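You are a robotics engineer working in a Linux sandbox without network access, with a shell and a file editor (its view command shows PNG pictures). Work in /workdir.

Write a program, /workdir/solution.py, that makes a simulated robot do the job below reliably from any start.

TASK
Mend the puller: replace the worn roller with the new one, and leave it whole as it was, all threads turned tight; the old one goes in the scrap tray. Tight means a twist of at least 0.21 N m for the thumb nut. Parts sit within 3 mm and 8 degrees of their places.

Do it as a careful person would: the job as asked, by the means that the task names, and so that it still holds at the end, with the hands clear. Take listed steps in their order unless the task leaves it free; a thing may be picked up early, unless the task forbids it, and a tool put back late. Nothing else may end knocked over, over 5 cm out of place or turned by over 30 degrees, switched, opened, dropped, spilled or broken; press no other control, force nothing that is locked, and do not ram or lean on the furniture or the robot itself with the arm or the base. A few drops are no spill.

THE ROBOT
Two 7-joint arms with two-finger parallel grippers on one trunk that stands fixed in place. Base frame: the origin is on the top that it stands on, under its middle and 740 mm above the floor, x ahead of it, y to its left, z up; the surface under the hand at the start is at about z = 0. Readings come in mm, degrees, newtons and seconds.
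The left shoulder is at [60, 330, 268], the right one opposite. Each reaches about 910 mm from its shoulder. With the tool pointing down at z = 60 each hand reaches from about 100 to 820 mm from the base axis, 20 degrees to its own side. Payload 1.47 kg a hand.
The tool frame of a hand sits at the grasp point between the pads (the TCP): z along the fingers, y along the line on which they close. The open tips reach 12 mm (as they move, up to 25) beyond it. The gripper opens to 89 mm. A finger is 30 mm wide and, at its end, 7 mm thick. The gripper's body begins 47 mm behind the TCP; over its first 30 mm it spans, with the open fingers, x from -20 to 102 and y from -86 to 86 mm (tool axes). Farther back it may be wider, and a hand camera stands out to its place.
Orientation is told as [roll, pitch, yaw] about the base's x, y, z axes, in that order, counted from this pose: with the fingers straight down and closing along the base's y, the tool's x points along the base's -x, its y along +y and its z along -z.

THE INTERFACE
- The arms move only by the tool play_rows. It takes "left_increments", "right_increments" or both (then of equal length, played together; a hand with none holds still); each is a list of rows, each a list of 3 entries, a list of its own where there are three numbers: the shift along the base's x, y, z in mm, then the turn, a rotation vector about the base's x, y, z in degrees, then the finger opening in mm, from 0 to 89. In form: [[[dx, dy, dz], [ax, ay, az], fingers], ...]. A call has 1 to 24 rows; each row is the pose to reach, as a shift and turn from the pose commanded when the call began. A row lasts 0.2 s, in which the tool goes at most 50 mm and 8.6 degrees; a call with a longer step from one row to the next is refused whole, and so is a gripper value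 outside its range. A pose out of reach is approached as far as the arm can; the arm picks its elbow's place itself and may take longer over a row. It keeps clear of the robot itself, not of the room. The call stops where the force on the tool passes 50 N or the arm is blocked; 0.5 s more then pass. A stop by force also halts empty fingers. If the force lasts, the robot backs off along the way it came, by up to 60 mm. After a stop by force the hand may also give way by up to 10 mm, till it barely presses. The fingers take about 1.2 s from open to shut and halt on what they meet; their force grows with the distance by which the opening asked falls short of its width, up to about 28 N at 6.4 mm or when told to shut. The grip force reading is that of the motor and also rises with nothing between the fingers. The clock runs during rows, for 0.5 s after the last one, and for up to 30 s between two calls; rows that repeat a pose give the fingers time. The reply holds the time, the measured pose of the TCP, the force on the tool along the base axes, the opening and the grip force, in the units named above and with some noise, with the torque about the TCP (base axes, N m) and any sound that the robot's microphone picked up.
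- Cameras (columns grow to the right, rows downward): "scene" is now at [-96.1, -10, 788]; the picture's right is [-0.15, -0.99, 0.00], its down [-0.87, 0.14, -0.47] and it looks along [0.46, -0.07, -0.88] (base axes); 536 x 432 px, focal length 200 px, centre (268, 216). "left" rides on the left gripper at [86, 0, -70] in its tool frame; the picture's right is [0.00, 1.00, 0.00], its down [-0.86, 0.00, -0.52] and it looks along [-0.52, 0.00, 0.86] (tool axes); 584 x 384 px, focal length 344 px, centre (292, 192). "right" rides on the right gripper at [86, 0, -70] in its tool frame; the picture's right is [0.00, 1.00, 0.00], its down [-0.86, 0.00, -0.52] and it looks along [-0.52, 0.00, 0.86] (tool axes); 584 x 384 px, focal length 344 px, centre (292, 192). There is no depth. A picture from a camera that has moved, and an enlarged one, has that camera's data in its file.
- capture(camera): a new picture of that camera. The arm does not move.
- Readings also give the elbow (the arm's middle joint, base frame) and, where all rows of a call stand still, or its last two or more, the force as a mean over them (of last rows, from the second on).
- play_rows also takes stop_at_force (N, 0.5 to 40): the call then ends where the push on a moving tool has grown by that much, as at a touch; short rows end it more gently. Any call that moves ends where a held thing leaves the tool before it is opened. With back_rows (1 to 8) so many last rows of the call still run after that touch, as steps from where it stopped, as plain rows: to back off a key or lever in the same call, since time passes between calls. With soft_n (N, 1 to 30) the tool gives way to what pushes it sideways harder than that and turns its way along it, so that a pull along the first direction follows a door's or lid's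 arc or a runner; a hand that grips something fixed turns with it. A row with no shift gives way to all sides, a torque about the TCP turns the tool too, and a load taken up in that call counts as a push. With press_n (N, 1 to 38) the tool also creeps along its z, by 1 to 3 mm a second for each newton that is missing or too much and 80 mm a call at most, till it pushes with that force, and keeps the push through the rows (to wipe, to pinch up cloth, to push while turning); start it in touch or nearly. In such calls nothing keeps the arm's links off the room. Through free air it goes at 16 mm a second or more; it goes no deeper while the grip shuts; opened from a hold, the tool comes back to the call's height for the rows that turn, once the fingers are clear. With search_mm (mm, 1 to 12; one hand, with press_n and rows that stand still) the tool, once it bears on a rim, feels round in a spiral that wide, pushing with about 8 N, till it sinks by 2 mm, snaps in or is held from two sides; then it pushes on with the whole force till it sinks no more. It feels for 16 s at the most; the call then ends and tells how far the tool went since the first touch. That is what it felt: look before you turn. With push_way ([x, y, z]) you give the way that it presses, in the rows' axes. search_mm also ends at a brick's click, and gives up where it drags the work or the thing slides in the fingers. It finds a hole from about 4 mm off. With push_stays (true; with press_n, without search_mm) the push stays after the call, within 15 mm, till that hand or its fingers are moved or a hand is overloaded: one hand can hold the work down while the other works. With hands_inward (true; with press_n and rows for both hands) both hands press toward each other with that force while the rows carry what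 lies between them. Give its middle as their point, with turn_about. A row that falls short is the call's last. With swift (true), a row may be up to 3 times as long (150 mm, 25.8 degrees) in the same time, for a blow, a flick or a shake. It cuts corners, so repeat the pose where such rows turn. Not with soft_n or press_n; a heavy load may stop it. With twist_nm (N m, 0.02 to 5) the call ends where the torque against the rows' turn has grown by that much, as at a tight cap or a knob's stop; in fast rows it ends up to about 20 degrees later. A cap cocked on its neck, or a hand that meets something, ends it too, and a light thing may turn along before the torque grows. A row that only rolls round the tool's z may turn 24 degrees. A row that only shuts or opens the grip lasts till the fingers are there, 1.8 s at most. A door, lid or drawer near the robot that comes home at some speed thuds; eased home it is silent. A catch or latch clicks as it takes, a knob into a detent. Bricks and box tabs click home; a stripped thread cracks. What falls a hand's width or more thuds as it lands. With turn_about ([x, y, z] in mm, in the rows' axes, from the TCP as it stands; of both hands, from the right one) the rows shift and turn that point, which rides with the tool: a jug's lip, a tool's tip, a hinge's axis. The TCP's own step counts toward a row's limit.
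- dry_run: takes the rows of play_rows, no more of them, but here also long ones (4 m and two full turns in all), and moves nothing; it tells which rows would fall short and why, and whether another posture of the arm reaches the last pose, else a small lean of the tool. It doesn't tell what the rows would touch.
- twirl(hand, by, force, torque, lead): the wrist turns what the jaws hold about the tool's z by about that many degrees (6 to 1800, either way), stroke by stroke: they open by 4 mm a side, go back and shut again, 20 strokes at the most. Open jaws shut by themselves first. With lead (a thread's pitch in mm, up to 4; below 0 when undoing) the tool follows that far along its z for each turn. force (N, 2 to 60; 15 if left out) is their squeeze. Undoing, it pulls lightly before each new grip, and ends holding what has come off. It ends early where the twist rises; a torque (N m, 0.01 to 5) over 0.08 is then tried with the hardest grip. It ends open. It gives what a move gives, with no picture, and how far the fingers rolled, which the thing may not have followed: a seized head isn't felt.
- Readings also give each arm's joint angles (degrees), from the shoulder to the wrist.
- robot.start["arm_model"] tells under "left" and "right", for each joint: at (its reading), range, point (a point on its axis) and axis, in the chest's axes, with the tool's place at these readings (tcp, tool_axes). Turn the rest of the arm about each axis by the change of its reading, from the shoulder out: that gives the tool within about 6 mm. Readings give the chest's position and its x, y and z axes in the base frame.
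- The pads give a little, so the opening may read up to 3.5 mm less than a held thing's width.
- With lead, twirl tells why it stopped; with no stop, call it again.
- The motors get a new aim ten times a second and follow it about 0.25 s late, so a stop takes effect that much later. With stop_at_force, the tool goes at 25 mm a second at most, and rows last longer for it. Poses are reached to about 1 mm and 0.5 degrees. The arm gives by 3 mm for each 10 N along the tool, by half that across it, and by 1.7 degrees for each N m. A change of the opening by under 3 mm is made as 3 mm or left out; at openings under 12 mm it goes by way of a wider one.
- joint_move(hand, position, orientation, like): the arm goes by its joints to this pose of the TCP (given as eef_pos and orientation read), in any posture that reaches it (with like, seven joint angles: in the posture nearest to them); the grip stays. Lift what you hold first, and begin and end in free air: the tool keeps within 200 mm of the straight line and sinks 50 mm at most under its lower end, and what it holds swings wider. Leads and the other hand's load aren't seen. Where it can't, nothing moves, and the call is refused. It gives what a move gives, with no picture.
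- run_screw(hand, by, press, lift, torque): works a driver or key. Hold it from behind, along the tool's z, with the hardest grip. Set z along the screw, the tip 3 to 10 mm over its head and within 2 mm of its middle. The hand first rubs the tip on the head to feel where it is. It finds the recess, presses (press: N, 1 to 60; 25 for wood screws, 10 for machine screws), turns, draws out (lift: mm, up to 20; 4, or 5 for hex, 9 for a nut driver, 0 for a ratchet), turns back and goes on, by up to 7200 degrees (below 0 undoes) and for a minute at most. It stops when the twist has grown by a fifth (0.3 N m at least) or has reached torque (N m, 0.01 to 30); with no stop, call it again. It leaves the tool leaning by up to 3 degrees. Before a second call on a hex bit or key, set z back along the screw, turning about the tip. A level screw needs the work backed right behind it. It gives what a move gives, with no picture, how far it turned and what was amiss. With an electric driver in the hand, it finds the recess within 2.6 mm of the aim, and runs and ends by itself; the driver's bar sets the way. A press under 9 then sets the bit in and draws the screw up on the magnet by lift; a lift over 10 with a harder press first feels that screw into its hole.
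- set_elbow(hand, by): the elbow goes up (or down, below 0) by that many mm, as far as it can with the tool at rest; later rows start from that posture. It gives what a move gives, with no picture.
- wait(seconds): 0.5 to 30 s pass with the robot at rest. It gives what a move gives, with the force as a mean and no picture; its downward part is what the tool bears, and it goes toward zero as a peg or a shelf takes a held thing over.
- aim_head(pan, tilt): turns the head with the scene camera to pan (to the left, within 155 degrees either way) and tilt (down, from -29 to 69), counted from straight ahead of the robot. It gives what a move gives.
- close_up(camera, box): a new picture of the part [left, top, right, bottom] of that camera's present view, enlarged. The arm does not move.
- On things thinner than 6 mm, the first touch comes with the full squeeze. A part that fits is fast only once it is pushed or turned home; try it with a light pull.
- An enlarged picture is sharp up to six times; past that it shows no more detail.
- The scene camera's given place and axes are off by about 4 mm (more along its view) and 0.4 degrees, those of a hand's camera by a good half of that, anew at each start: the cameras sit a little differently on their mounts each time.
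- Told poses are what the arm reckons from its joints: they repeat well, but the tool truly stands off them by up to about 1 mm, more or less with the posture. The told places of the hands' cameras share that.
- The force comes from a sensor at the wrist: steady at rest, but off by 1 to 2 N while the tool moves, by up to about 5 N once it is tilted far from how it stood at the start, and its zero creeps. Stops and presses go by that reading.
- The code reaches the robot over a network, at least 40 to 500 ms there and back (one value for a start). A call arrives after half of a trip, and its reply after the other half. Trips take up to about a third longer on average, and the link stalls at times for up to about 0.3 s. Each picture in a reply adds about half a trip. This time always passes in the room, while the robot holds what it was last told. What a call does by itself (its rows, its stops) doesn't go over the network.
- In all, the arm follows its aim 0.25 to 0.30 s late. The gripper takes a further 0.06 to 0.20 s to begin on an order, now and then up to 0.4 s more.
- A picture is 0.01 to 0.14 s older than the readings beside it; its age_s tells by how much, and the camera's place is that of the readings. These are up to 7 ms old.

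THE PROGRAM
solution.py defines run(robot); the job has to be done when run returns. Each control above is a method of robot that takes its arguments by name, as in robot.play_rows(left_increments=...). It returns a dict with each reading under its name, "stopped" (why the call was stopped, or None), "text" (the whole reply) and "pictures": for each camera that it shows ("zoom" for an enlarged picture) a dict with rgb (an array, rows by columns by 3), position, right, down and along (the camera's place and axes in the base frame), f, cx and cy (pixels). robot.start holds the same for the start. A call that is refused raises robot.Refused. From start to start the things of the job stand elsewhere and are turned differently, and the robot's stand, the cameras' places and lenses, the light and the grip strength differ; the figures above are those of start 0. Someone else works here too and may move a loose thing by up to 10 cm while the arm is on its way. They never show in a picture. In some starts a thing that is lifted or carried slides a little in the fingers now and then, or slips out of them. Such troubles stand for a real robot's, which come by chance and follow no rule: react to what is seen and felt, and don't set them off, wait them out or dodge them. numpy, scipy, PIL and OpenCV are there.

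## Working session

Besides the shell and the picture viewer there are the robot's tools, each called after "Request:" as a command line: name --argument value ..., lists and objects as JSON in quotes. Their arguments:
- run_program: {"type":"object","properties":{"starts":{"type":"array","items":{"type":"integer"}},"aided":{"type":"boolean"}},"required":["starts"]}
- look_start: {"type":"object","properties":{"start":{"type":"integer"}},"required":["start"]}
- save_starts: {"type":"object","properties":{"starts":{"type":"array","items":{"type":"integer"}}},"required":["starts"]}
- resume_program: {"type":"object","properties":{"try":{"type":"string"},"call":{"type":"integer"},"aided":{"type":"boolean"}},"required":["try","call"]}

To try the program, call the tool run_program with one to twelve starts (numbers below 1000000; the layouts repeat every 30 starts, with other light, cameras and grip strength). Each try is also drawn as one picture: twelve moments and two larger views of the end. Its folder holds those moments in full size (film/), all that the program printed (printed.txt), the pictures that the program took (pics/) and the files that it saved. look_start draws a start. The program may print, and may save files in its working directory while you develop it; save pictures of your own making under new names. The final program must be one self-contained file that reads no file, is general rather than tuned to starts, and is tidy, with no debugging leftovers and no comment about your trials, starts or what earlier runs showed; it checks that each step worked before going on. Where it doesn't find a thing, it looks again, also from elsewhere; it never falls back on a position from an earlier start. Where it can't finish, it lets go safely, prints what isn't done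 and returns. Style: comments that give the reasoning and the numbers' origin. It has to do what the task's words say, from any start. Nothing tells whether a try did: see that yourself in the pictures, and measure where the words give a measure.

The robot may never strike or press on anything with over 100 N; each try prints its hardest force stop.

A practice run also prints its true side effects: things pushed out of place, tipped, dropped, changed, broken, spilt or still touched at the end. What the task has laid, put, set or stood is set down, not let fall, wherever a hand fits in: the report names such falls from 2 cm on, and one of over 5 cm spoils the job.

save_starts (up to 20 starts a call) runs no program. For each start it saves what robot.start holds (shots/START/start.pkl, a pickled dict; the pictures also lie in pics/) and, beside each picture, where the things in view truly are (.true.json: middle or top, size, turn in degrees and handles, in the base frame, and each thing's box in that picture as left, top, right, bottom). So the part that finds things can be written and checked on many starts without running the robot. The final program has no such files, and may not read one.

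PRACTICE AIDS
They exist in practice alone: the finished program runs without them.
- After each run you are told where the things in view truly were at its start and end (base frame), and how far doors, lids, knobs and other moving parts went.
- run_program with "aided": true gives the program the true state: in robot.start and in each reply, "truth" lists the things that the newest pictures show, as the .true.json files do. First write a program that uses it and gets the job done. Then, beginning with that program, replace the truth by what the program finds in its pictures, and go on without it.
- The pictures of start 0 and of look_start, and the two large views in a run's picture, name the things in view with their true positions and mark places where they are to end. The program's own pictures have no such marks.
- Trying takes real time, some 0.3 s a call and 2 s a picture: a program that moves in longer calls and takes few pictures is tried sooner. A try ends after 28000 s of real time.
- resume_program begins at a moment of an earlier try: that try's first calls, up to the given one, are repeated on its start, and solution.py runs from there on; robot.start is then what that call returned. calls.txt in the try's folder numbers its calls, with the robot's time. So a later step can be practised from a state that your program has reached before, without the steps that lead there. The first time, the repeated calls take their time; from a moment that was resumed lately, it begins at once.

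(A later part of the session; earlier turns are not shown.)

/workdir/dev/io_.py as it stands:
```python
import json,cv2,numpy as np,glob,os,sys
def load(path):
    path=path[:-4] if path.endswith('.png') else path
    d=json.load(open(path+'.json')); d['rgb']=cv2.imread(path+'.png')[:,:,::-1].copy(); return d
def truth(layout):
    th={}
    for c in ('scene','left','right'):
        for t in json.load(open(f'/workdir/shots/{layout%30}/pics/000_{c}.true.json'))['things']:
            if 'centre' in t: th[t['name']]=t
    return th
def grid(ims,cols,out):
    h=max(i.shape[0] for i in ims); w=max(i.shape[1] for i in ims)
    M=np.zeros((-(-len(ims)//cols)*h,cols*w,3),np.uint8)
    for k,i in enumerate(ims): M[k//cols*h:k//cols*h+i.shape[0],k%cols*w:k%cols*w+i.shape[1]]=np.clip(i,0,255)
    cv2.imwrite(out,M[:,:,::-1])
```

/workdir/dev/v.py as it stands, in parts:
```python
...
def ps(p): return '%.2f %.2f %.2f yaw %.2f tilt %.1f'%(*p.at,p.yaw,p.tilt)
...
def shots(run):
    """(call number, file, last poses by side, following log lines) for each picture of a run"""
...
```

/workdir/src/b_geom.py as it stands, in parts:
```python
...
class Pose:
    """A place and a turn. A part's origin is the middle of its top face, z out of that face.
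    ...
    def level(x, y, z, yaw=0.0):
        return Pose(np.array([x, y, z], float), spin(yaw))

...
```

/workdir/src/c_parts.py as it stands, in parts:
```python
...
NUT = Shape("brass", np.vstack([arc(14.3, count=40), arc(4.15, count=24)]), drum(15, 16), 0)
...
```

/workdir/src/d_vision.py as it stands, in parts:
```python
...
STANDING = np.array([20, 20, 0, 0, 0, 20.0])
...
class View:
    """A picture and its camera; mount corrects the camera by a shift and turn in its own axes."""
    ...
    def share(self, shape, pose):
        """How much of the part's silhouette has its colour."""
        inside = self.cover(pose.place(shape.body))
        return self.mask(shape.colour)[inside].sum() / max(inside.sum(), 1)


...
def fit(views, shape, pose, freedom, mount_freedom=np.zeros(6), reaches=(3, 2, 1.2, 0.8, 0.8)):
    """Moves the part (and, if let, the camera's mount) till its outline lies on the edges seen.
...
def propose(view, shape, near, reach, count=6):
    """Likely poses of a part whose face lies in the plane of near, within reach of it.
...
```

```bash
cd /workdir && cat dev/harness.py dev/v.py dev/lg.sh; ls runs dev
```

```text
# ======================================================== development harness (not in the final file)
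import time as _time, traceback as _tb
np.set_printoptions(precision=2, suppress=True, linewidth=200)
_log = open("log.txt", "w")
_S = {"n": 0, "t": 0.0, "truth": {}, "job": None}
def _L(*a):
    print("%4d %6.1f" % (_S["n"], _S["t"]), *a, file=_log, flush=True)
def _fmt(x):
    if isinstance(x, Pose): return "<%.2f %.2f %.2f y%.1f t%.1f>" % (*x.at, x.yaw, x.tilt)
    if isinstance(x, Arm): return x.side
    if isinstance(x, Part): return x.name
    if isinstance(x, Shape): return {NUT: "NUT", ROLLER: "ROLLER", BRIDGE: "BRIDGE", PULLER: "PULLER", TRAY: "TRAY"}.get(x, "shape")
    if isinstance(x, (tuple, list)): return "(" + " ".join(map(_fmt, x)) + ")"
    if isinstance(x, float): return "%.2f" % x
    if isinstance(x, View): return "view"
    if isinstance(x, Job): return ""
    if callable(x): return "fn"
    return str(x)
class _Spy:
    def __init__(s, robot): s._r = robot; s.start = robot.start; s.Refused = robot.Refused
    def __getattr__(s, name):
        f = getattr(s._r, name)
        def call(**k):
            _S["n"] += 1
            try: r = f(**k)
            except s.Refused as e:
                _L("  REFUSED", name, e); raise
            _S["t"] = r.get("t", _S["t"])
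            side = k.get("hand") or ("left" if "left_increments" in k else "right" if "right_increments" in k else None)
            opts = {a: b for a, b in k.items() if not a.endswith("increments")}
            if name == "dry_run":
                _L("  dry", side, r["text"][:220].replace("\n", " "))
            elif side and side + "_eef_pos" in r:
                rows = k.get(side + "_increments")
                extra = [l[:150] for l in r["text"].split("\n") if not l.startswith(("t:", "left_", "right_", "chest", "head pan", "left joints", "right joints"))]
                _L("  ", name[:4], side[0], "%d %s %s %g" % (len(rows), np.round(rows[-1][0], 1).tolist(), np.round(rows[-1][1], 1).tolist(), rows[-1][2]) if rows else "", opts or "",
                   "->", r[side + "_eef_pos"], r[side + "_orientation"], "F", r[side + "_contact_force"], "M", r[side + "_moment"][2],
                   "w", r[side + "_grip_width"], "j7", r[side + "_joint angles"][6], extra or "")
            else:
                _L("  ", name, opts, "; ".join("%s %s y%s t%s" % (t["name"], t["centre"], t["yaw"], t["tilt"]) for t in r.get("truth", [])
                   if "centre" in t and _S["truth"].get((t["name"], tuple(t["centre"]))) != (t["yaw"], t["tilt"])))
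                for t in r.get("truth", []):
                    if "centre" in t: _S["truth"][t["name"], tuple(t["centre"])] = (t["yaw"], t["tilt"])
            return r
        return call
def _wrap(owner, name, enter=False):
    f = getattr(owner, name) if owner else globals()[name]
    def g(*a, **k):
        if enter: _L(">>", name, _fmt(a))
        try: r = f(*a, **k)
        except Exception as e:
            _L("!!", name, repr(e)); raise
        if name == "fit": _L("   fit", _fmt(a[1]), _fmt(r[0]), "q%.2f" % r[2], r[1] if len(a) > 4 else "")
        elif name == "go": _L("   land", a[0].pose.at - a[1].at)
        elif r is not None: _L("<<", name, _fmt(a), "=", _fmt(r))
        return r
    if owner: setattr(owner, name, g)
    else: globals()[name] = g
for _n in ("fit", "find_leaflet"): _wrap(None, _n)
for _n in ("go", "sink"): _wrap(Arm, _n)
for _n, _f in list(vars(Job).items()):
    if callable(_f) and _n not in ("__init__", "steps", "along", "on_leaflet", "could_be", "pillars", "use", "regrip"):
        _wrap(Job, _n, _n not in ("look", "in_hand", "nut_height", "best_grasp", "free_place"))
_run = run
def run(robot):
    try: _run(_Spy(robot))
    except Exception:
        _L(_tb.format_exc()); print(_tb.format_exc()[-600:])
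    print("t=%.0f calls=%d" % (_S["t"], _S["n"]))
import sys; sys.path.insert(0,'/workdir/dev')
from io_ import *
for f in sorted(glob.glob('/workdir/src/[a-z]_*.py')): exec(compile(open(f).read(),f,'exec'))
R='/workdir/runs/'
def draw(view,shape,pose,crop=True,size=400,txt=''):
    px=view.project(pose.place(shape.face[:,:3]))
    if crop:
        c=(px.min(0)+px.max(0))/2; h=(px.max(0)-px.min(0)).max()*0.65
    else: c=view.size/2; h=view.size[0]/2
    k=size/(2*h); M=np.array([[k,0,size/2-k*c[0]],[0,k,size/2-k*c[1]]])
    im=cv2.warpAffine(view.rgb,M,(size,size),flags=cv2.INTER_CUBIC)
    for p in px: cv2.circle(im,tuple(np.clip(np.round((M@[*p,1])*16),-1e5,1e5).astype(int).tolist()),16,(255,0,255),-1,cv2.LINE_AA,4)
    cv2.putText(im,txt,(3,14),0,0.45,(0,0,0),3); cv2.putText(im,txt,(3,14),0,0.45,(255,255,255),1)
    return im
def ps(p): return '%.2f %.2f %.2f yaw %.2f tilt %.1f'%(*p.at,p.yaw,p.tilt)
import re
np.set_printoptions(precision=2,suppress=True,linewidth=200)
def campose(p): return Pose(np.array(p['position']),Rotation.from_matrix(np.array([p['right'],p['down'],p['along']]).T))
def shots(run):
    """(call number, file, last poses by side, following log lines) for each picture of a run"""
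    files=[f for f in sorted(glob.glob(R+run+'/pics/*.png'),key=lambda f:int(os.path.basename(f).split('_')[0])) if not os.path.basename(f).startswith('000_')]
    last={};out=[]
    for l in open(R+run+'/log.txt').read().split('\n'):
        m=re.search(r'(?:play|twir) (\w).*-> (\[.*?\]) (\[.*?\])',l)
        if m: last[m.group(1)]=Pose(np.array(eval(m.group(2))),Rotation.from_euler('xyz',eval(m.group(3)),degrees=True))
        if re.search(r"^ *\d+ +[\d.]+ +(capture|close_up) ",l) and len(out)<len(files): out.append((int(l.split()[0]),files[len(out)],dict(last),[l]))
        elif out: out[-1][3].append(l)
    return out
#!/bin/bash
# lg.sh RUN FROM TO [width]
awk -v a=$2 -v b=$3 '$1>=a && $1<=b' /workdir/runs/$1/log.txt | sed -e 's/, / /g' -e 's/\.0\([] ]\)/\1/g' -e "s/'stop_at_force': 4/SF/" -e 's/the force on the tool changed[^]]*/TOUCH/' -e 's/  */ /g' | cut -c1-${4:-200}
dev:
harness.py
io_.py
lg.sh
m1.py
mounts.pkl
t1.py
t2.py
t3.py
t4.py
t5.py
t6.py
v.py

runs:
003_start0
004_start0
005_start0
006_start0
007_start0
008_start0
009_start0
010_start0
011_start0
012_start0
013_start1
013_start10
013_start12
013_start16
013_start2
013_start21
013_start22
013_start25
013_start27
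013_start29
013_start3
013_start7
014_start0
014_start12
014_start16
014_start2
014_start25
014_start3
015_start0
015_start12
015_start2
015_start3
```

View /workdir/start0/pics/000_scene.png

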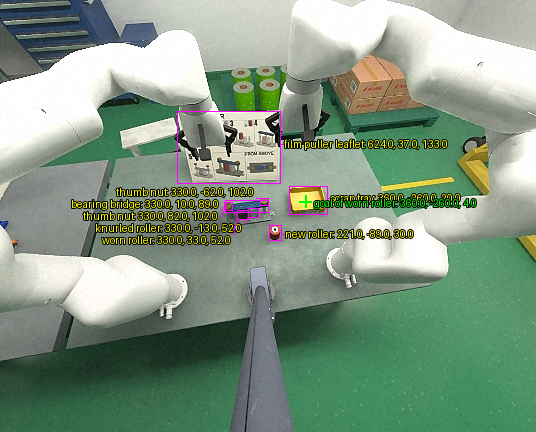

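```bash
cd /workdir && ls runs/015_start0 runs/015_start0/film runs/015_start12; cat dev/io_.py; dev/lg.sh 015_start0 150 300 190 | head -230
```

```text
runs/015_start0:
calls.txt
film
film.png
log.txt
pics
printed.txt
solution.py

runs/015_start0/film:
00_0s.png
01_22s.png
02_62s.png
03_84s.png
04_126s.png
05_162s.png
06_233s.png
07_297s.png
08_413s.png
09_491s.png
10_624s.png
11_666s.png

runs/015_start12:
calls.txt
film
film.png
log.txt
pics
printed.txt
solution.py
import json,cv2,numpy as np,glob,os,sys
def load(path):
    path=path[:-4] if path.endswith('.png') else path
    d=json.load(open(path+'.json')); d['rgb']=cv2.imread(path+'.png')[:,:,::-1].copy(); return d
def truth(layout):
    th={}
    for c in ('scene','left','right'):
        for t in json.load(open(f'/workdir/shots/{layout%30}/pics/000_{c}.true.json'))['things']:
            if 'centre' in t: th[t['name']]=t
    return th
def grid(ims,cols,out):
    h=max(i.shape[0] for i in ims); w=max(i.shape[1] for i in ims)
    M=np.zeros((-(-len(ims)//cols)*h,cols*w,3),np.uint8)
    for k,i in enumerate(ims): M[k//cols*h:k//cols*h+i.shape[0],k%cols*w:k%cols*w+i.shape[1]]=np.clip(i,0,255)
    cv2.imwrite(out,M[:,:,::-1])
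 150 281.8 play r 1 [0 0 0] [0 0 0] 40 -> [329.2 -62.3 128] [-0.2 0.1 -20.1] F [-0.3 0.1 -0.1] M 0 w 40 j7 -121.1 
 151 284.4 play r 10 [0 0 0.7] [0 0 -230.1] 40 -> [329.2 -62.2 128.4] [-0.1 0 109.8] F [0.2 0.1 0.2] M 0.01 w 40 j7 95.7 
 152 285.9 play r 1 [0 0 0] [0 0 0] 0 -> [329.3 -62.1 128.6] [-0.1 0 109.8] F [0.6 0.5 0.5] M 0 w 28.8 j7 95.7 
 153 288.5 play r 10 [0 0 0.8] [0 0 230] 0 -> [329.4 -62.3 129.1] [-0.2 -0.1 -20.3] F [-0.7 0.1 0.5] M 0 w 27.6 j7 -119.9 
 154 291.6 play r 12 [0 0 12] [0 0 0] 0 {SF.0} -> [329.3 -62.8 141.7] [-0.1 -0.2 -20.3] F [-0.2 0.4 -0.4] M -0.01 w 27.6 j7 -121.4 
 154 291.6 >> put_down ( right thumb nut)
 155 291.6 dry right every row is in reach
 155 291.6 << free_place ( right thumb nut) = <200.00 120.00 27.50 y-152.3 t0.0>
 156 292.8 play r 2 [0 0 38.5] [0 -0 0] 0 -> [328.3 -62.4 179.9] [-0.2 -0.1 -20.3] F [-0.6 0.7 -0.4] M -0.01 w 27.6 j7 -122.6 
 156 292.8 land [-0.9 -0.1 -0.1]
 157 296.8 play r 17 [-128.9 182.3 0] [-0 -0.3 -132.1] 0 -> [200.3 119.4 180] [0.2 -0.1 -152.2] F [0.3 0.4 -0.6] M 0.01 w 27.6 j7 49.6 
 157 296.8 land [ 0.3 -0.6 0. ]
 158 306.1 play r 20 [-0 -0 -156.5] [0 0 0] 0 {SF.0} -> [200 120.1 27.7] [0.2 -0.1 -152.5] F [0 -0.2 0.7] M 0 w 27.6 j7 68.7 ["stopped in row 19 (right hand): TOUCH]
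 158 306.1 << sink (right 27.50 12 4) = 0.20
 158 306.1 >> let_go ( right thumb nut)
 159 307.3 play r 1 [0 0 0] [0 0 0] 50 -> [200 120.2 27.6] [0.2 -0.1 -152.5] F [0.1 0.3 0.1] M 0 w 49.9 j7 68.7 
 160 308.9 play r 5 [-0 0 152.3] [-0 0 -0] 50 -> [200.4 119.2 180.5] [0.1 0 -152.5] F [0.2 0.5 0.6] M -0.01 w 49.9 j7 50.3 
 160 308.9 land [ 0.4 -0.9 0.5]
 160 308.9 >> take_bridge_off ()
 160 308.9 >> lift_off ( bridge 30)
 160 308.9 >> reach_down ( right bridge <329.03 9.87 111.00 y-89.9 t0.0>)
 161 311.1 play r 8 [128.9 -110 -0.2] [0.2 0.1 62.6] 50 -> [329.3 9.6 179.9] [-0.2 0.1 -89.7] F [-0.2 0.4 -0.1] M 0 w 49.9 j7 -42.8 
 161 311.1 land [ 0.27 -0.27 -0.1 ]
 162 312.2 play r 2 [-0.1 0.1 -39] [-0 -0.1 -0.1] 50 -> [328.7 9.6 140.5] [-0.2 0 -89.7] F [-0.1 0.2 -0.1] M 0 w 49.9 j7 -39 
 162 312.2 land [-0.33 -0.27 -0.5 ]
 163 314.8 play r 6 [-0 -0 -29.8] [0 0 0] 50 {SF.0} -> [329 10 110.6] [-0.2 0.1 -89.7] F [0 0.3 0.6] M -0.01 w 49.9 j7 -34.9 
 163 314.8 << sink (right 111.00 5) = -0.40
 164 316.2 play r 1 [0 0 0] [0 0 0] 0 -> [329 10 110.8] [-0.1 0.1 -89.7] F [-0.8 -0.1 1.9] M -0.05 w 30 j7 -34.9 
 165 318.1 play r 1 [0 0 30] [0 0 0] 0 {SF.0} -> [328.8 10.2 141.1] [-0.2 0.1 -89.7] F [-0.1 0.9 -1.1] M 0 w 30 j7 -38.9 
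 165 318.1 << lift_off ( bridge 30) = right
 165 318.1 >> put_down ( right bridge)
 166 318.1 dry right every row is in reach
 166 318.1 << free_place ( right bridge) = <300.00 240.00 27.00 y-157.9 t0.0>
 167 319.3 play r 2 [-0 0 39] [-0 -0 -0] 0 -> [328.4 9.4 180.4] [-0.2 0 -89.7] F [0 0.3 -1.4] M -0.01 w 30 j7 -42.7 
 167 319.3 land [-0.53 -0.39 0.4 ]
 168 321.9 play r 9 [-28.8 230.3 -0.1] [-0.1 -0.1 -68.1] 0 -> [300.1 239.9 179.8] [0.3 0.1 -157.8] F [-0.5 0.7 -1] M -0.01 w 30 j7 58.4 
 168 321.9 land [ 0.1 -0.1 -0.2]
 169 331.1 play r 20 [-0 -0 -156.9] [0 0 0] 0 {SF.0} -> [300.6 240.3 27.2] [0.2 0.2 -157.7] F [-0.4 0 0.3] M -0.01 w 30 j7 63.1 ["stopped in row 19 (right hand): TOUCH]
 169 331.1 << sink (right 27.00 12 4) = 0.20
 169 331.1 >> let_go ( right bridge)
 170 332.4 play r 1 [0 0 0] [0 0 0] 50 -> [300.6 240.3 27.2] [0.2 0.2 -157.7] F [-0.1 0.5 0.2] M 0 w 50.4 j7 63.1 
 171 334 play r 5 [0 0 152.8] [-0 -0 -0] 50 -> [299.9 240.2 179.5] [0.2 0.2 -157.7] F [0 0.3 -0.4] M 0 w 50.4 j7 58.2 
 171 334 land [-0.7 -0.1 -0.5]
 171 334 >> scrap_worn_roller ()
 172 336.6 play r 9 [28.6 -207.4 0.2] [-0.1 0.3 67.8] 50 -> [328.9 32.1 179.2] [0 -0.1 -90] F [0.5 0.2 0.5] M -0.01 w 50.4 j7 -36.9 
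 172 336.6 land [-0.09 -0.77 -0.8 ]
 173 336.6 capture {'camera': 'right'} bearing bridge [301 240 5] y-158 t0; thumb nut [181 1 8] y91 t0; thumb nut [201 121 8] y-131 t0
 174 336.6 close_up {'camera': 'right' 'box': [220 113 372 213]} 
 174 336.6 >> lift_off ( worn roller 75)
 174 336.6 >> reach_down ( right worn roller <328.99 32.87 75.00 y-89.9 t0.0>)
 175 337.7 play r 1 [0 0.2 0.2] [0 0 0] 50 -> [328.8 32.6 180.2] [0 -0.1 -90] F [-0.1 0.3 0.2] M -0.01 w 50.4 j7 -36.8 
 175 337.7 land [-0.19 -0.27 0.2 ]
 176 338.9 play r 1 [0 0 0] [0 0 0] 64 -> [328.8 32.5 180.2] [0 -0.1 -90] F [-0.1 0.2 0.1] M -0.01 w 64.3 j7 -36.8 
 177 340.2 play r 3 [0.1 0.1 -75.1] [0 0 0] 64 -> [328.8 33 104.9] [0 -0.1 -90] F [-0.1 0.4 0.3] M 0 w 64.3 j7 -25.1 
 177 340.2 land [-0.19 0.13 -0.1 ]
 178 342.8 play r 6 [-0 -0 -30] [0 0 0] 64 {SF.0} -> [329 33.1 75.1] [0 -0.1 -90] F [-0.2 0.3 -0.1] M -0.01 w 64.3 j7 -20.6 
 178 342.8 << sink (right 75.00 5) = 0.10
 179 344.8 play r 1 [0 0 0] [0 0 0] 0 -> [329.5 33 75.4] [0.1 -0.1 -90] F [-0.3 0.2 0.9] M -0.01 w 43.2 j7 -20.6 
 180 348.4 play r 2 [0 0 75] [0 0 0] 0 {SF.0} -> [329.2 32.7 150] [0.2 -0.1 -90.1] F [-0.3 0.7 -1.7] M 0 w 43.2 j7 -32.6 
 180 348.4 << lift_off ( worn roller 75) = right
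 181 349.3 play r 1 [0 0 30] [0 -0 -0] 0 -> [328.5 33 180.9] [0.1 -0.1 -90.1] F [0 0.5 -1.1] M -0.01 w 43.2 j7 -36.8 
 181 349.3 land [-0.43 0.09 0.9 ]
 182 351.9 play r 10 [27.7 -292.3 -0.3] [0.1 0 -3.9] 0 -> [356.3 -259.8 179.6] [0 -0.1 -93.7] F [-0.2 0.2 -1.3] M 0 w 43.2 j7 -86.3 
 182 351.9 land [-0.23 -0.44 -0.4 ]
 183 351.9 capture {'camera': 'right'} worn roller [357 -260 156] y-94 t0
 183 351.9 fit TRAY <358.70 -262.45 40.00 y86.1 t0.0> q0.83 
 183 351.9 << look ( right scrap tray 130) = <358.70 -262.45 40.00 y86.1 t0.0>
 184 360.3 play r 20 [-0 -0 -127.9] [0 0 0] 0 {SF.0} -> [356.8 -259.4 57.6] [0 -0.1 -93.6] F [-0.1 0.8 0.1] M 0 w 43.2 j7 -82.3 ["stopped in row 17 (right hand): TOUCH]
 184 360.3 << sink (right 57.00 12 5) = 0.60
 184 360.3 >> let_go ( right worn roller)
 185 361.5 play r 1 [0 0 0] [0 0 0] 64 -> [356.8 -259.4 57.5] [0 -0.1 -93.6] F [-0.1 0.8 0] M -0.01 w 63.6 j7 -82.3 
 186 362.9 play r 4 [0 0 122.4] [-0 0 -0] 64 -> [356 -258.9 179.8] [0.1 -0.1 -93.6] F [0.3 0.5 0.2] M -0.01 w 63.6 j7 -85 
 186 362.9 land [-0.8 0.5 -0.2]
 186 362.9 >> fit_new_roller ()
 186 362.9 >> offer ( new roller)
 186 362.9 >> pick ( new roller)
 187 362.9 dry right every row is in reach
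 187 362.9 << best_grasp ( new roller) = (right <220.12 -89.52 53.00 y-65.2 t0.0>)
 188 365.2 play r 7 [-136.4 169.7 0.1] [0.1 0 28.4] 64 -> [219.4 -89.7 180.1] [0.1 0.1 -65.5] F [0 0.4 0] M -0.01 w 63.6 j7 -82.6 
 188 365.2 land [-0.72 -0.18 0.1 ]
 189 365.2 capture {'camera': 'right'} worn roller [357 -260 34] y-94 t0
 189 365.2 fit ROLLER <220.41 -88.96 60.00 y54.4 t0.0> q1.00 
 190 365.2 close_up {'camera': 'right' 'box': [198 82 390 209]} 
 190 365.2 fit ROLLER <220.43 -89.03 60.00 y54.5 t0.0> q0.98 
 190 365.2 << look ( right new roller 130) = <220.43 -89.03 60.00 y54.5 t0.0>
 191 366.4 play r 1 [0.5 0.5 0] [-0 0 -0.2] 64 -> [221.3 -88.9 180] [0 0.2 -65.5] F [-0.1 0.1 0.2] M -0.01 w 63.6 j7 -82.6 
 191 366.4 land [ 0.87 0.13 -0.03]
 192 370 play r 2 [-0 -0 -75] [0 0 0] 64 {SF.0} -> [220.5 -89.3 105] [0 0.2 -65.5] F [0.1 0.7 -0.2] M 0 w 63.6 j7 -83 
 192 370 << sink (right 105.00) = 0.00
 193 370 capture {'camera': 'right'} 
 193 370 fit ROLLER <220.52 -89.29 60.00 y53.8 t0.0> q0.99 
 194 370 close_up {'camera': 'right' 'box': [169 133 417 297]} 
 194 370 fit ROLLER <220.61 -89.43 60.00 y54.9 t0.0> q0.89 
 194 370 << look ( right new roller 20) = <220.61 -89.43 60.00 y54.9 t0.0>
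 195 371.2 play r 1 [-0.1 -0.4 0] [-0.1 -0 0.5] 64 -> [220.7 -89.5 104.8] [-0.2 -0.3 -65] F [0.1 0.3 0.1] M -0.01 w 63.6 j7 -83 
 195 371.2 land [ 0.09 -0.07 -0.2 ]
 196 374.7 play r 7 [-0 -0 -51.9] [0 0 0] 64 {SF.0} -> [220.9 -89.6 52.4] [-0.2 -0.2 -65] F [-0.2 0.5 0.1] M 0 w 63.6 j7 -80.8 
 196 374.7 << sink (right 53.00 5) = -0.60
 197 376.7 play r 1 [0 0 0] [0 0 0] 0 -> [220.7 -89.8 53.2] [-0.2 -0.2 -65] F [-0.4 0.1 1] M -0.02 w 43.2 j7 -80.9 
 198 376.7 capture {'camera': 'right'} 
 199 376.7 close_up {'camera': 'right' 'box': [175 218 427 384]} 
 199 376.7 fit ROLLER <219.76 -89.50 60.20 y-65.4 t0.3> q0.87 
 199 376.7 << in_hand ( right new roller <0.00 0.00 7.00 y0 t0.0>) = <-0.65 -0.75 7.00 y-0.4 t0.0>
 199 376.7 << pick ( new roller) = (right <-0.65 -0.75 7.00 y-0.4 t0.0>)
 200 378.3 play r 4 [-0 0 127] [-0 0 -0] 0 -> [220.6 -90 180.1] [-0.3 -0.2 -65.1] F [-0.2 0.5 -0.9] M -0.01 w 43.2 j7 -83.1 
 200 378.3 land [-0.04 -0.55 0.1 ]
 201 379.9 play r 5 [109.1 121.8 -0] [0.2 -0.1 -24.5] 0 -> [329.3 33 180.1] [-0.1 0 -89.9] F [-0.4 0.8 -1.3] M -0.01 w 43.2 j7 -37.2 
 201 379.9 land [-0.45 0.77 0.1 ]
 202 380.8 play r 1 [0.1 -0.2 -27] [0 -0 0.1] 0 -> [329.6 32.6 152.8] [0 0 -89.7] F [0.1 0.5 -1.4] M 0 w 43.2 j7 -31.5 
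 202 380.8 land [-0.15 0.37 -0.2 ]
 203 380.8 capture {'camera': 'right'} new roller [330 33 130] y-30 t0
 204 380.8 close_up {'camera': 'right' 'box': [172 218 425 384]} 
 204 380.8 fit ROLLER <328.87 32.84 159.80 y-90.7 t0.0> q0.90 
 204 380.8 << in_hand ( right new roller <-0.65 -0.75 7.00 y-0.4 t0.0>) = <-0.24 -0.73 7.00 y-1 t0.0>
 204 380.8 << offer ( new roller) = (right <329.75 32.23 75.00 y-89.5 t0.0>)
 205 384.4 play r 13 [-0 -0 -22.9] [0 0 0] 0 {SF.0} -> [329.6 31.9 130.1] [0 0 -89.8] F [-0.2 0.2 -1.5] M 0 w 43.2 j7 -27.2 
 205 384.4 << sink (right 130.00 12) = 0.10
 206 389.9 play r 20 [-0 -0 -58] [0 0 0] 0 {SF.0} -> [329.6 32.1 75.2] [0 0 -89.8] F [0.2 0.2 0.5] M 0 w 43.2 j7 -18.5 ["stopped in row 20 (right hand): TOUCH]
 206 389.9 << sink (right 75.00 28 3) = 0.20
 206 389.9 >> let_go ( right new roller)
 207 391.2 play r 1 [0 0 0] [0 0 0] 64 -> [329.6 32.1 75.1] [0 0 -89.8] F [0 0.4 0.2] M 0 w 63.6 j7 -18.5 
 208 392.6 play r 3 [0 0 104.8] [-0 -0 -0] 64 -> [329.7 32.1 179.3] [-0.1 0 -89.8] F [-0.3 0.5 0] M -0.01 w 63.6 j7 -37.4 
 208 392.6 land [ 0.1 0. -0.7]
 208 392.6 >> fit_bridge ()
 208 392.6 >> offer ( bridge)
 208 392.6 >> pick ( bridge)
 209 392.6 dry right every row is in reach
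 209 392.6 << best_grasp ( bridge) = (right <300.60 240.30 27.00 y-157.7 t0.3>)
 210 395.3 play r 9 [-29 208.2 0.2] [0 -0.3 -67.9] 64 -> [300.5 240.1 179.4] [0.3 0.3 -157.6] F [0.1 0 0.3] M 0 w 63.6 j7 59.8 
 210 395.3 land [-0.1 -0.2 -0.6]
 211 396.5 play r 1 [0 0 0] [0 0 0] 50 -> [300.9 239.9 179.3] [0.2 0.3 -157.6] F [0 0.4 -0.2] M 0 w 49.6 j7 59.8 
 212 396.5 capture {'camera': 'right'} new roller [330 33 52] y-30 t0
 212 396.5 fit BRIDGE <300.17 240.66 10.00 y-157.7 t0.3> q1.00 
 212 396.5 << look ( right bridge 130) = <300.17 240.66 10.00 y-157.7 t0.3>
 213 397.7 play r 1 [-0.4 0.4 0] [0.1 0.3 -0] 50 -> [300.6 241 180.6] [0.1 -0.2 -157.6] F [-0.1 0.6 0.1] M -0.01 w 49.6 j7 59.5 
 213 397.7 land [0.43 0.34 0.78]
 214 403.3 play r 3 [-0 -0 -125.1] [0 0 0] 50 {SF.0} -> [299.5 240.6 54.9] [0.1 -0.2 -157.6] F [-0.1 0.5 0.3] M -0.01 w 49.6 j7 63.4 
 214 403.3 << sink (right 55.00) = -0.10
 215 403.3 capture {'camera': 'right'} 
 215 403.3 fit BRIDGE <299.48 240.58 10.00 y-157.6 t0.3> q1.00 
 215 403.3 << look ( right bridge 20) = <299.48 240.58 10.00 y-157.6 t0.3>
 216 404.4 play r 1 [-0.8 -0.2 0] [0.1 -0 0] 50 -> [299.7 240.6 55.2] [0 -0.2 -157.6] F [-0.1 0.5 0.4] M 0 w 49.6 j7 63.4 
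 216 404.4 land [0.22 0.02 0.2 ]
 217 406.9 play r 6 [-0 -0 -28.1] [0 0 0] 50 {SF.0} -> [300.2 240.2 27.3] [0 -0.2 -157.6] F [-0.2 0.5 0.1] M 0 w 49.6 j7 64.1 
 217 406.9 << sink (right 27.00 5) = 0.30
 218 408.4 play r 1 [0 0 0] [0 0 0] 0 -> [300.2 240.1 27.3] [0.1 -0.2 -157.6] F [-0.3 0.4 0.1] M 0.01 w 30 j7 64.1 
 219 408.4 capture {'camera': 'right'} 
 219 408.4 fit BRIDGE <299.52 240.95 10.30 y-157.6 t0.2> q0.99 
 219 408.4 << in_hand ( right bridge <0.00 0.00 -17.00 y0 t0.0>) = <0.25 -1.07 -17.00 y-0 t0.0>
 219 408.4 << pick ( bridge) = (right <0.25 -1.07 -17.00 y-0 t0.0>)
 220 410.1 play r 5 [-0 -0 153] [-0 -0 -0] 0 -> [299.9 240.1 180] [0 -0.1 -157.6] F [0.2 0.6 -1.3] M 0 w 30 j7 60 
 220 410.1 land [ 0.36 -0.49 0. ]
 221 412.6 play r 9 [30.4 -230.3 0] [0.1 -0 67.7] 0 -> [330 9.8 179.8] [0 0.3 -89.8] F [-0.1 0.5 -1.2] M -0.01 w 30 j7 -48.2 
 221 412.6 land [-0.1 -0.32 -0.2 ]
 222 413.7 play r 2 [0 0.1 -36.9] [-0.1 -0 -0] 0 -> [329.3 10.6 143.6] [0 0.2 -89.7] F [-0.3 0.5 -0.9] M 0 w 30 j7 -40 
 222 413.7 land [-0.8 0.48 0.6 ]
 223 413.7 capture {'camera': 'right'} bearing bridge [330 11 121] y-90 t0
 223 413.7 fit BRIDGE <328.57 10.75 126.60 y-89.7 t0.2> q0.99 
 223 413.7 << in_hand ( right bridge <0.25 -1.07 -17.00 y-0 t0.0>) = <-0.10 -0.73 -17.00 y-0 t0.0>
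 223 413.7 << offer ( bridge) = (right <330.10 10.12 111.00 y-89.9 t0.0>)
 224 418.6 play r 20 [-0 -0 -35.2] [0 0 0] 0 {SF.0} -> [329.8 10.3 111.2] [0 -0.2 -89.8] F [-0.3 0.1 0.3] M -0.03 w 30 j7 -28.6 ["stopped in row 20 (right hand): TOUCH]
 224 418.6 << sink (right 111.00 30 3) = 0.20
 224 418.6 >> let_go ( right bridge)
 225 420.1 play r 1 [0 0 0] [0 0 0] 50 -> [329.8 10.3 111.2] [0 -0.2 -89.8] F [0.1 0.5 -0.1] M 0 w 50.4 j7 -28.6 
 226 421.1 play r 2 [-0 0 68.8] [0 -0 -0] 50 -> [329.8 9.8 180] [0.1 -0.1 -89.8] F [0 0.3 0] M -0.01 w 50.4 j7 -48.2 
 226 421.1 land [ 0. -0.5 0. ]
 226 421.1 >> screw_on ( thumb nut)
 226 421.1 >> offer ( thumb nut)
 226 421.1 >> pick ( thumb nut)
 227 421.1 dry right every row is in reach
 227 421.1 << best_grasp ( thumb nut) = (right <180.30 0.50 27.50 y-110.1 t0.1>)
 228 422.8 play r 5 [-149.5 -9.7 0] [0.1 0 -20.3] 50 -> [180.6 0.3 180.3] [-0.2 0.4 -110.1] F [0.4 0.8 0] M -0.01 w 50.4 j7 -30.7 
 228 422.8 land [ 0.3 -0.2 0.3]
 229 422.8 capture {'camera': 'right'} bearing bridge [330 11 89] y-90 t0
 229 422.8 fit NUT <180.07 0.05 16.00 y-113.8 t0.1> q1.00 
 229 422.8 << look ( right thumb nut 130) = <180.07 0.05 16.00 y-113.8 t0.1>
 230 423.8 play r 1 [-0.3 -0.4 0] [-0.1 -0 -0] 50 -> [180.5 0.4 180] [0 0.3 -110.1] F [0.2 0.5 0.1] M 0 w 50.4 j7 -30.6 
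 230 423.8 land [ 0.43 0.35 -0.09]
 231 429.2 play r 3 [-0 -0 -119.1] [0 0 0] 50 {SF.0} -> [179.8 -0.1 60.9] [-0.1 0.1 -110.1] F [-0.3 0.6 0.3] M 0 w 50.4 j7 -31.8 
 231 429.2 << sink (right 61.00) = -0.10
 232 429.2 capture {'camera': 'right'} 
 232 429.2 fit NUT <179.66 -0.03 16.00 y-115.8 t0.1> q1.00 
 232 429.2 << look ( right thumb nut 20) = <179.66 -0.03 16.00 y-115.8 t0.1>
 233 430.1 play r 1 [-0.5 -0.2 0] [-0.1 0 -0] 50 -> [180 0 61.1] [0 0.2 -110.1] F [-0.3 0.6 0.3] M 0 w 50.4 j7 -31.8 
 233 430.1 land [0.34 0.03 0.1 ]
 234 432.9 play r 6 [-0 -0 -33.5] [0 0 0] 50 {SF.0} -> [179.7 0.1 27.6] [-0.1 0.2 -110.1] F [-0.3 0.3 0.2] M 0 w 50.4 j7 -33.9 
 234 432.9 << sink (right 27.50 5) = 0.10
 235 434.6 play r 1 [0 0 0] [0 0 0] 0 -> [179.8 0.1 27.6] [0 0.2 -110] F [-0.3 0.3 0.5] M 0 w 27.6 j7 -33.9 
 236 434.6 capture {'camera': 'right'} thumb nut [180 1 8] y92 t0
 237 434.6 close_up {'camera': 'right' 'box': [223 231 379 333]} 
 237 434.6 fit NUT <178.56 0.21 16.10 y-103.7 t0.2> q0.94 
 237 434.6 << in_hand ( right thumb nut <0.00 0.00 -11.50 y0 t0.0>) = <0.36 -1.21 -11.50 y6.3 t0.0>
 237 434.6 << pick ( thumb nut) = (right <0.36 -1.21 -11.50 y6.3 t0.0>)
 238 436.5 play r 5 [0 0 152.5] [0 -0 -0] 0 -> [179.5 -0.2 180.5] [0 0.1 -110.1] F [-0.3 0.7 -0.7] M -0.01 w 27.6 j7 -29.8 
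 238 436.5 land [-0.26 -0.18 0.5 ]
 239 439.7 play r 13 [149 83.2 -0.2] [-0.1 -0 101.9] 0 -> [328.9 83.2 179.8] [-0.1 -0.1 -8.1] F [-0.1 0.4 -0.8] M -0.01 w 27.6 j7 -103 
 239 439.7 land [ 0.18 0.09 -0.2 ]
 240 440.7 play r 2 [-0.1 -0 -36.4] [0 0 -0] 0 -> [328 83.1 142.7] [-0.1 0 -8.2] F [-0.5 0.4 -0.7] M 0 w 27.6 j7 -99.6 
 240 440.7 land [-0.72 -0.01 -0.8 ]
 241 440.7 capture {'camera': 'right'} thumb nut [328 83 124] y-166 t0
 242 440.7 close_up {'camera': 'right' 'box': [201 226 370 338]} 
 242 440.7 fit NUT <328.20 83.02 131.20 y-10.6 t0.1> q0.97 
 242 440.7 << in_hand ( right thumb nut <0.36 -1.21 -11.50 y6.3 t0.0>) = <0.21 -0.03 -11.50 y-2.4 t0.0>
 242 440.7 >> put_down ( right thumb nut)
 243 440.7 dry right every row is in reach
 243 440.7 << free_place ( right thumb nut) = <180.00 0.00 27.50 y-110 t0.0>
 244 442.2 play r 2 [0 0 36.7] [-0 0 -0] 0 -> [329.2 82.6 180.3] [-0.1 0 -8.3] F [-0.2 0.4 -0.4] M -0.01 w 27.6 j7 -102.2 
 244 442.2 land [ 0.7 -0.51 0.3 ]
 245 445.4 play r 13 [-148.7 -83 -0.1] [0 -0.1 -101.8] 0 -> [180.2 0 180.2] [-0.1 -0.1 -109.7] F [0.2 0.7 -0.8] M -0.01 w 27.6 j7 -30.8 
 245 445.4 land [0.2 0. 0.2]
 246 454.6 play r 20 [-0 -0 -156.6] [0 0 0] 0 {SF.0} -> [180.3 0.6 27.5] [0.1 -0.2 -109.9] F [-0.6 0.1 0.5] M 0 w 27.6 j7 -33.3 ["stopped in row 19 (right hand): TOUCH]
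 246 454.6 << sink (right 27.50 12 4) = 0.00
 246 454.6 >> let_go ( right thumb nut)
 247 455.9 play r 1 [0 0 0] [0 0 0] 50 -> [180.4 0.6 27.4] [0 -0.2 -109.9] F [0 0.7 0.2] M -0.01 w 49.9 j7 -33.3 
 248 457.5 play r 5 [0 0 152.5] [-0 -0 0] 50 -> [179.7 -0 179.8] [0.1 -0.1 -110] F [0 1 -0.1] M -0.01 w 49.9 j7 -29.6 
 248 457.5 land [-0.6 -0.6 -0.2]
 248 457.5 >> pick ( thumb nut)
 249 457.5 dry right every row is in reach
 249 457.5 << best_grasp ( thumb nut) = (right <180.30 0.60 27.50 y-109.9 t0.2>)
 250 458.4 play r 1 [0.2 0.2 0.1] [-0 0 0] 50 -> [179.7 0.1 179.8] [0.1 -0.1 -110] F [0.2 0.7 0] M -0.01 w 49.9 j7 -29.6 
 250 458.4 land [-0.6 -0.5 -0.2]
 251 458.4 capture {'camera': 'right'} thumb nut [181 1 8] y92 t0
 251 458.4 >> search ( thumb nut)
 251 458.4 >> overview ()
 252 460.2 play r 5 [-0 -0 150.1] [0 -0 -0] 50 -> [179.5 0.1 330.3] [0.1 0 -110] F [-0.1 0.7 -0.3] M -0.01 w 49.9 j7 -27.4 
 252 460.2 land [-0.62 -0.35 0.3 ]
 253 465 play r 21 [79.9 -520.3 -0.1] [0.1 -0.1 -113.6] 50 -> [259.6 -520 330] [-0.2 -0.2 136.6] F [-0.4 0.9 0] M 0 w 49.9 j7 -2.5 
 253 465 land [-0.2 0. 0. ]
 254 466.1 aim_head {'pan': 0 'tilt': 62} 
 255 466.1 capture {'camera': 'scene'} 
```

```bash
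cd /workdir && cat > dev/t7.py <<'EOF'
from v import *
S=shots('015_start0')
ims=[]
for n,f,last,lines in S:
    if n in (229,251,173,174) or 255<=n<=275:
        p=load(f); v=View(p)
        print(n,os.path.basename(f),[l[:150] for l in lines[:3]])
        im=v.rgb.copy(); cv2.putText(im,str(n),(5,20),0,0.7,(255,0,255),2); ims.append(im)
        if n in(229,251):
            near=Pose.level(180.3,0.6,16,0)
            for g in propose(v,NUT,near,130):
                print('   ',ps(g),'share %.2f'%v.share(NUT,g), 'q %.2f'%fit([v],NUT,g,STANDING)[2])
grid(ims[:9],3,'/tmp/a.png')
EOF
cd dev && python t7.py
```

```text
173 208_right.png [" 173  336.6    capture {'camera': 'right'} bearing bridge [301.0, 240.0, 5.0] y-158.0 t0; thumb nut [181.0, 1.0, 8.0] y91.0 t0; thumb nut [201.0, 121."]
174 209_zoom.png [" 174  336.6    close_up {'camera': 'right', 'box': [220, 113, 372, 213]} ", ' 174  336.6 >> lift_off ( worn roller 75)', ' 174  336.6 >> reach_down ( right worn roller <328.99 32.87 75.00 y-89.9 t0.0>)']
229 268_right.png [" 229  422.8    capture {'camera': 'right'} bearing bridge [330.0, 11.0, 89.0] y-90.0 t0", ' 229  422.8    fit NUT <180.07 0.05 16.00 y-113.8 t0.1> q1.00 ', ' 229  422.8 << look ( right thumb nut 130) = <180.07 0.05 16.00 y-113.8 t0.1>']
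    181.17 -1.13 16.00 yaw 0.00 tilt 0.0 share 0.20 q 1.00
    182.03 9.27 16.00 yaw 0.00 tilt 0.0 share 0.16 q 0.83
    297.30 -68.73 16.00 yaw 0.00 tilt 0.0 share 0.00 q 0.41
    182.03 -11.53 16.00 yaw 0.00 tilt 0.0 share 0.05 q 0.61
    190.70 3.20 16.00 yaw 0.00 tilt 0.0 share 0.11 q 0.62
    70.23 -78.27 16.00 yaw 0.00 tilt 0.0 share 0.00 q 0.53
251 292_right.png [" 251  458.4    capture {'camera': 'right'} thumb nut [181.0, 1.0, 8.0] y92.0 t0", ' 251  458.4 >> search ( thumb nut)', ' 251  458.4 >> overview ()']
    181.17 -0.27 16.00 yaw 0.00 tilt 0.0 share 0.15 q 1.00
    182.03 10.13 16.00 yaw 0.00 tilt 0.0 share 0.14 q 0.72
    190.70 4.07 16.00 yaw 0.00 tilt 0.0 share 0.11 q 0.69
    182.90 -10.67 16.00 yaw 0.00 tilt 0.0 share 0.06 q 0.56
    297.30 -68.73 16.00 yaw 0.00 tilt 0.0 share 0.00 q 0.42
    71.10 -80.00 16.00 yaw 0.00 tilt 0.0 share 0.00 q 0.48
255 296_scene.png [" 255  466.1    capture {'camera': 'scene'} "]
256 297_zoom.png [" 256  466.1    close_up {'camera': 'scene', 'box': [138, 119, 397, 328]} ", ' 256  466.1 << overview () = (view view)', ' 256  466.1 >> spot ( (view view) NUT 16.00 fn)']
257 298_zoom.png [" 257  466.1    close_up {'camera': 'scene', 'box': [192, 205, 281, 277]} ", ' 257  466.1    fit NUT <198.69 120.70 16.00 y-6.5 t0.0> q1.00 ', ' 257  466.1    fit NUT <188.21 119.79 16.00 y-5.3 t0.0> q0.69 ']
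258 299_zoom.png [" 258  466.1    close_up {'camera': 'scene', 'box': [193, 206, 282, 278]} ", ' 258  466.1    fit NUT <198.70 120.71 16.00 y-2.6 t0.0> q1.00 ', ' 258  466.1    fit NUT <188.24 119.80 16.00 y0.7 t0.0> q0.69 ']
261 302_right.png [" 261  468.4    capture {'camera': 'right'} ", ' 261  468.4    fit NUT <179.87 -1.54 16.00 y1.1 t0.0> q0.98 ', ' 261  468.4 << scan ( NUT 16.00 fn) = <179.87 -1.54 16.00 y1.1 t0.0>']
264 305_right.png [" 264  473.2    capture {'camera': 'right'} ", ' 264  473.2    fit NUT <180.45 0.79 16.00 y-3.8 t0.0> q1.00 ', ' 264  473.2 << look ( right thumb nut 130) = <180.45 0.79 16.00 y-3.8 t0.0>']
267 308_right.png [" 267  479.6    capture {'camera': 'right'} ", ' 267  479.6    fit NUT <179.78 0.82 16.00 y1.2 t0.0> q0.98 ', ' 267  479.6 << look ( right thumb nut 20) = <179.78 0.82 16.00 y1.2 t0.0>']
271 312_right.png [" 271  484.7    capture {'camera': 'right'} thumb nut [180.0, 1.0, 8.0] y91.0 t0"]
272 313_zoom.png [" 272  484.7    close_up {'camera': 'right', 'box': [222, 230, 378, 333]} ", ' 272  484.7    fit NUT <179.19 1.08 16.40 y-130.7 t0.3> q0.98 ', ' 272  484.7 << in_hand ( right thumb nut <0.00 0.00 -11.50 y0.0 t0.0>) = <0.19 -1.03 -11.50 y-11.8 t0.1>']
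```

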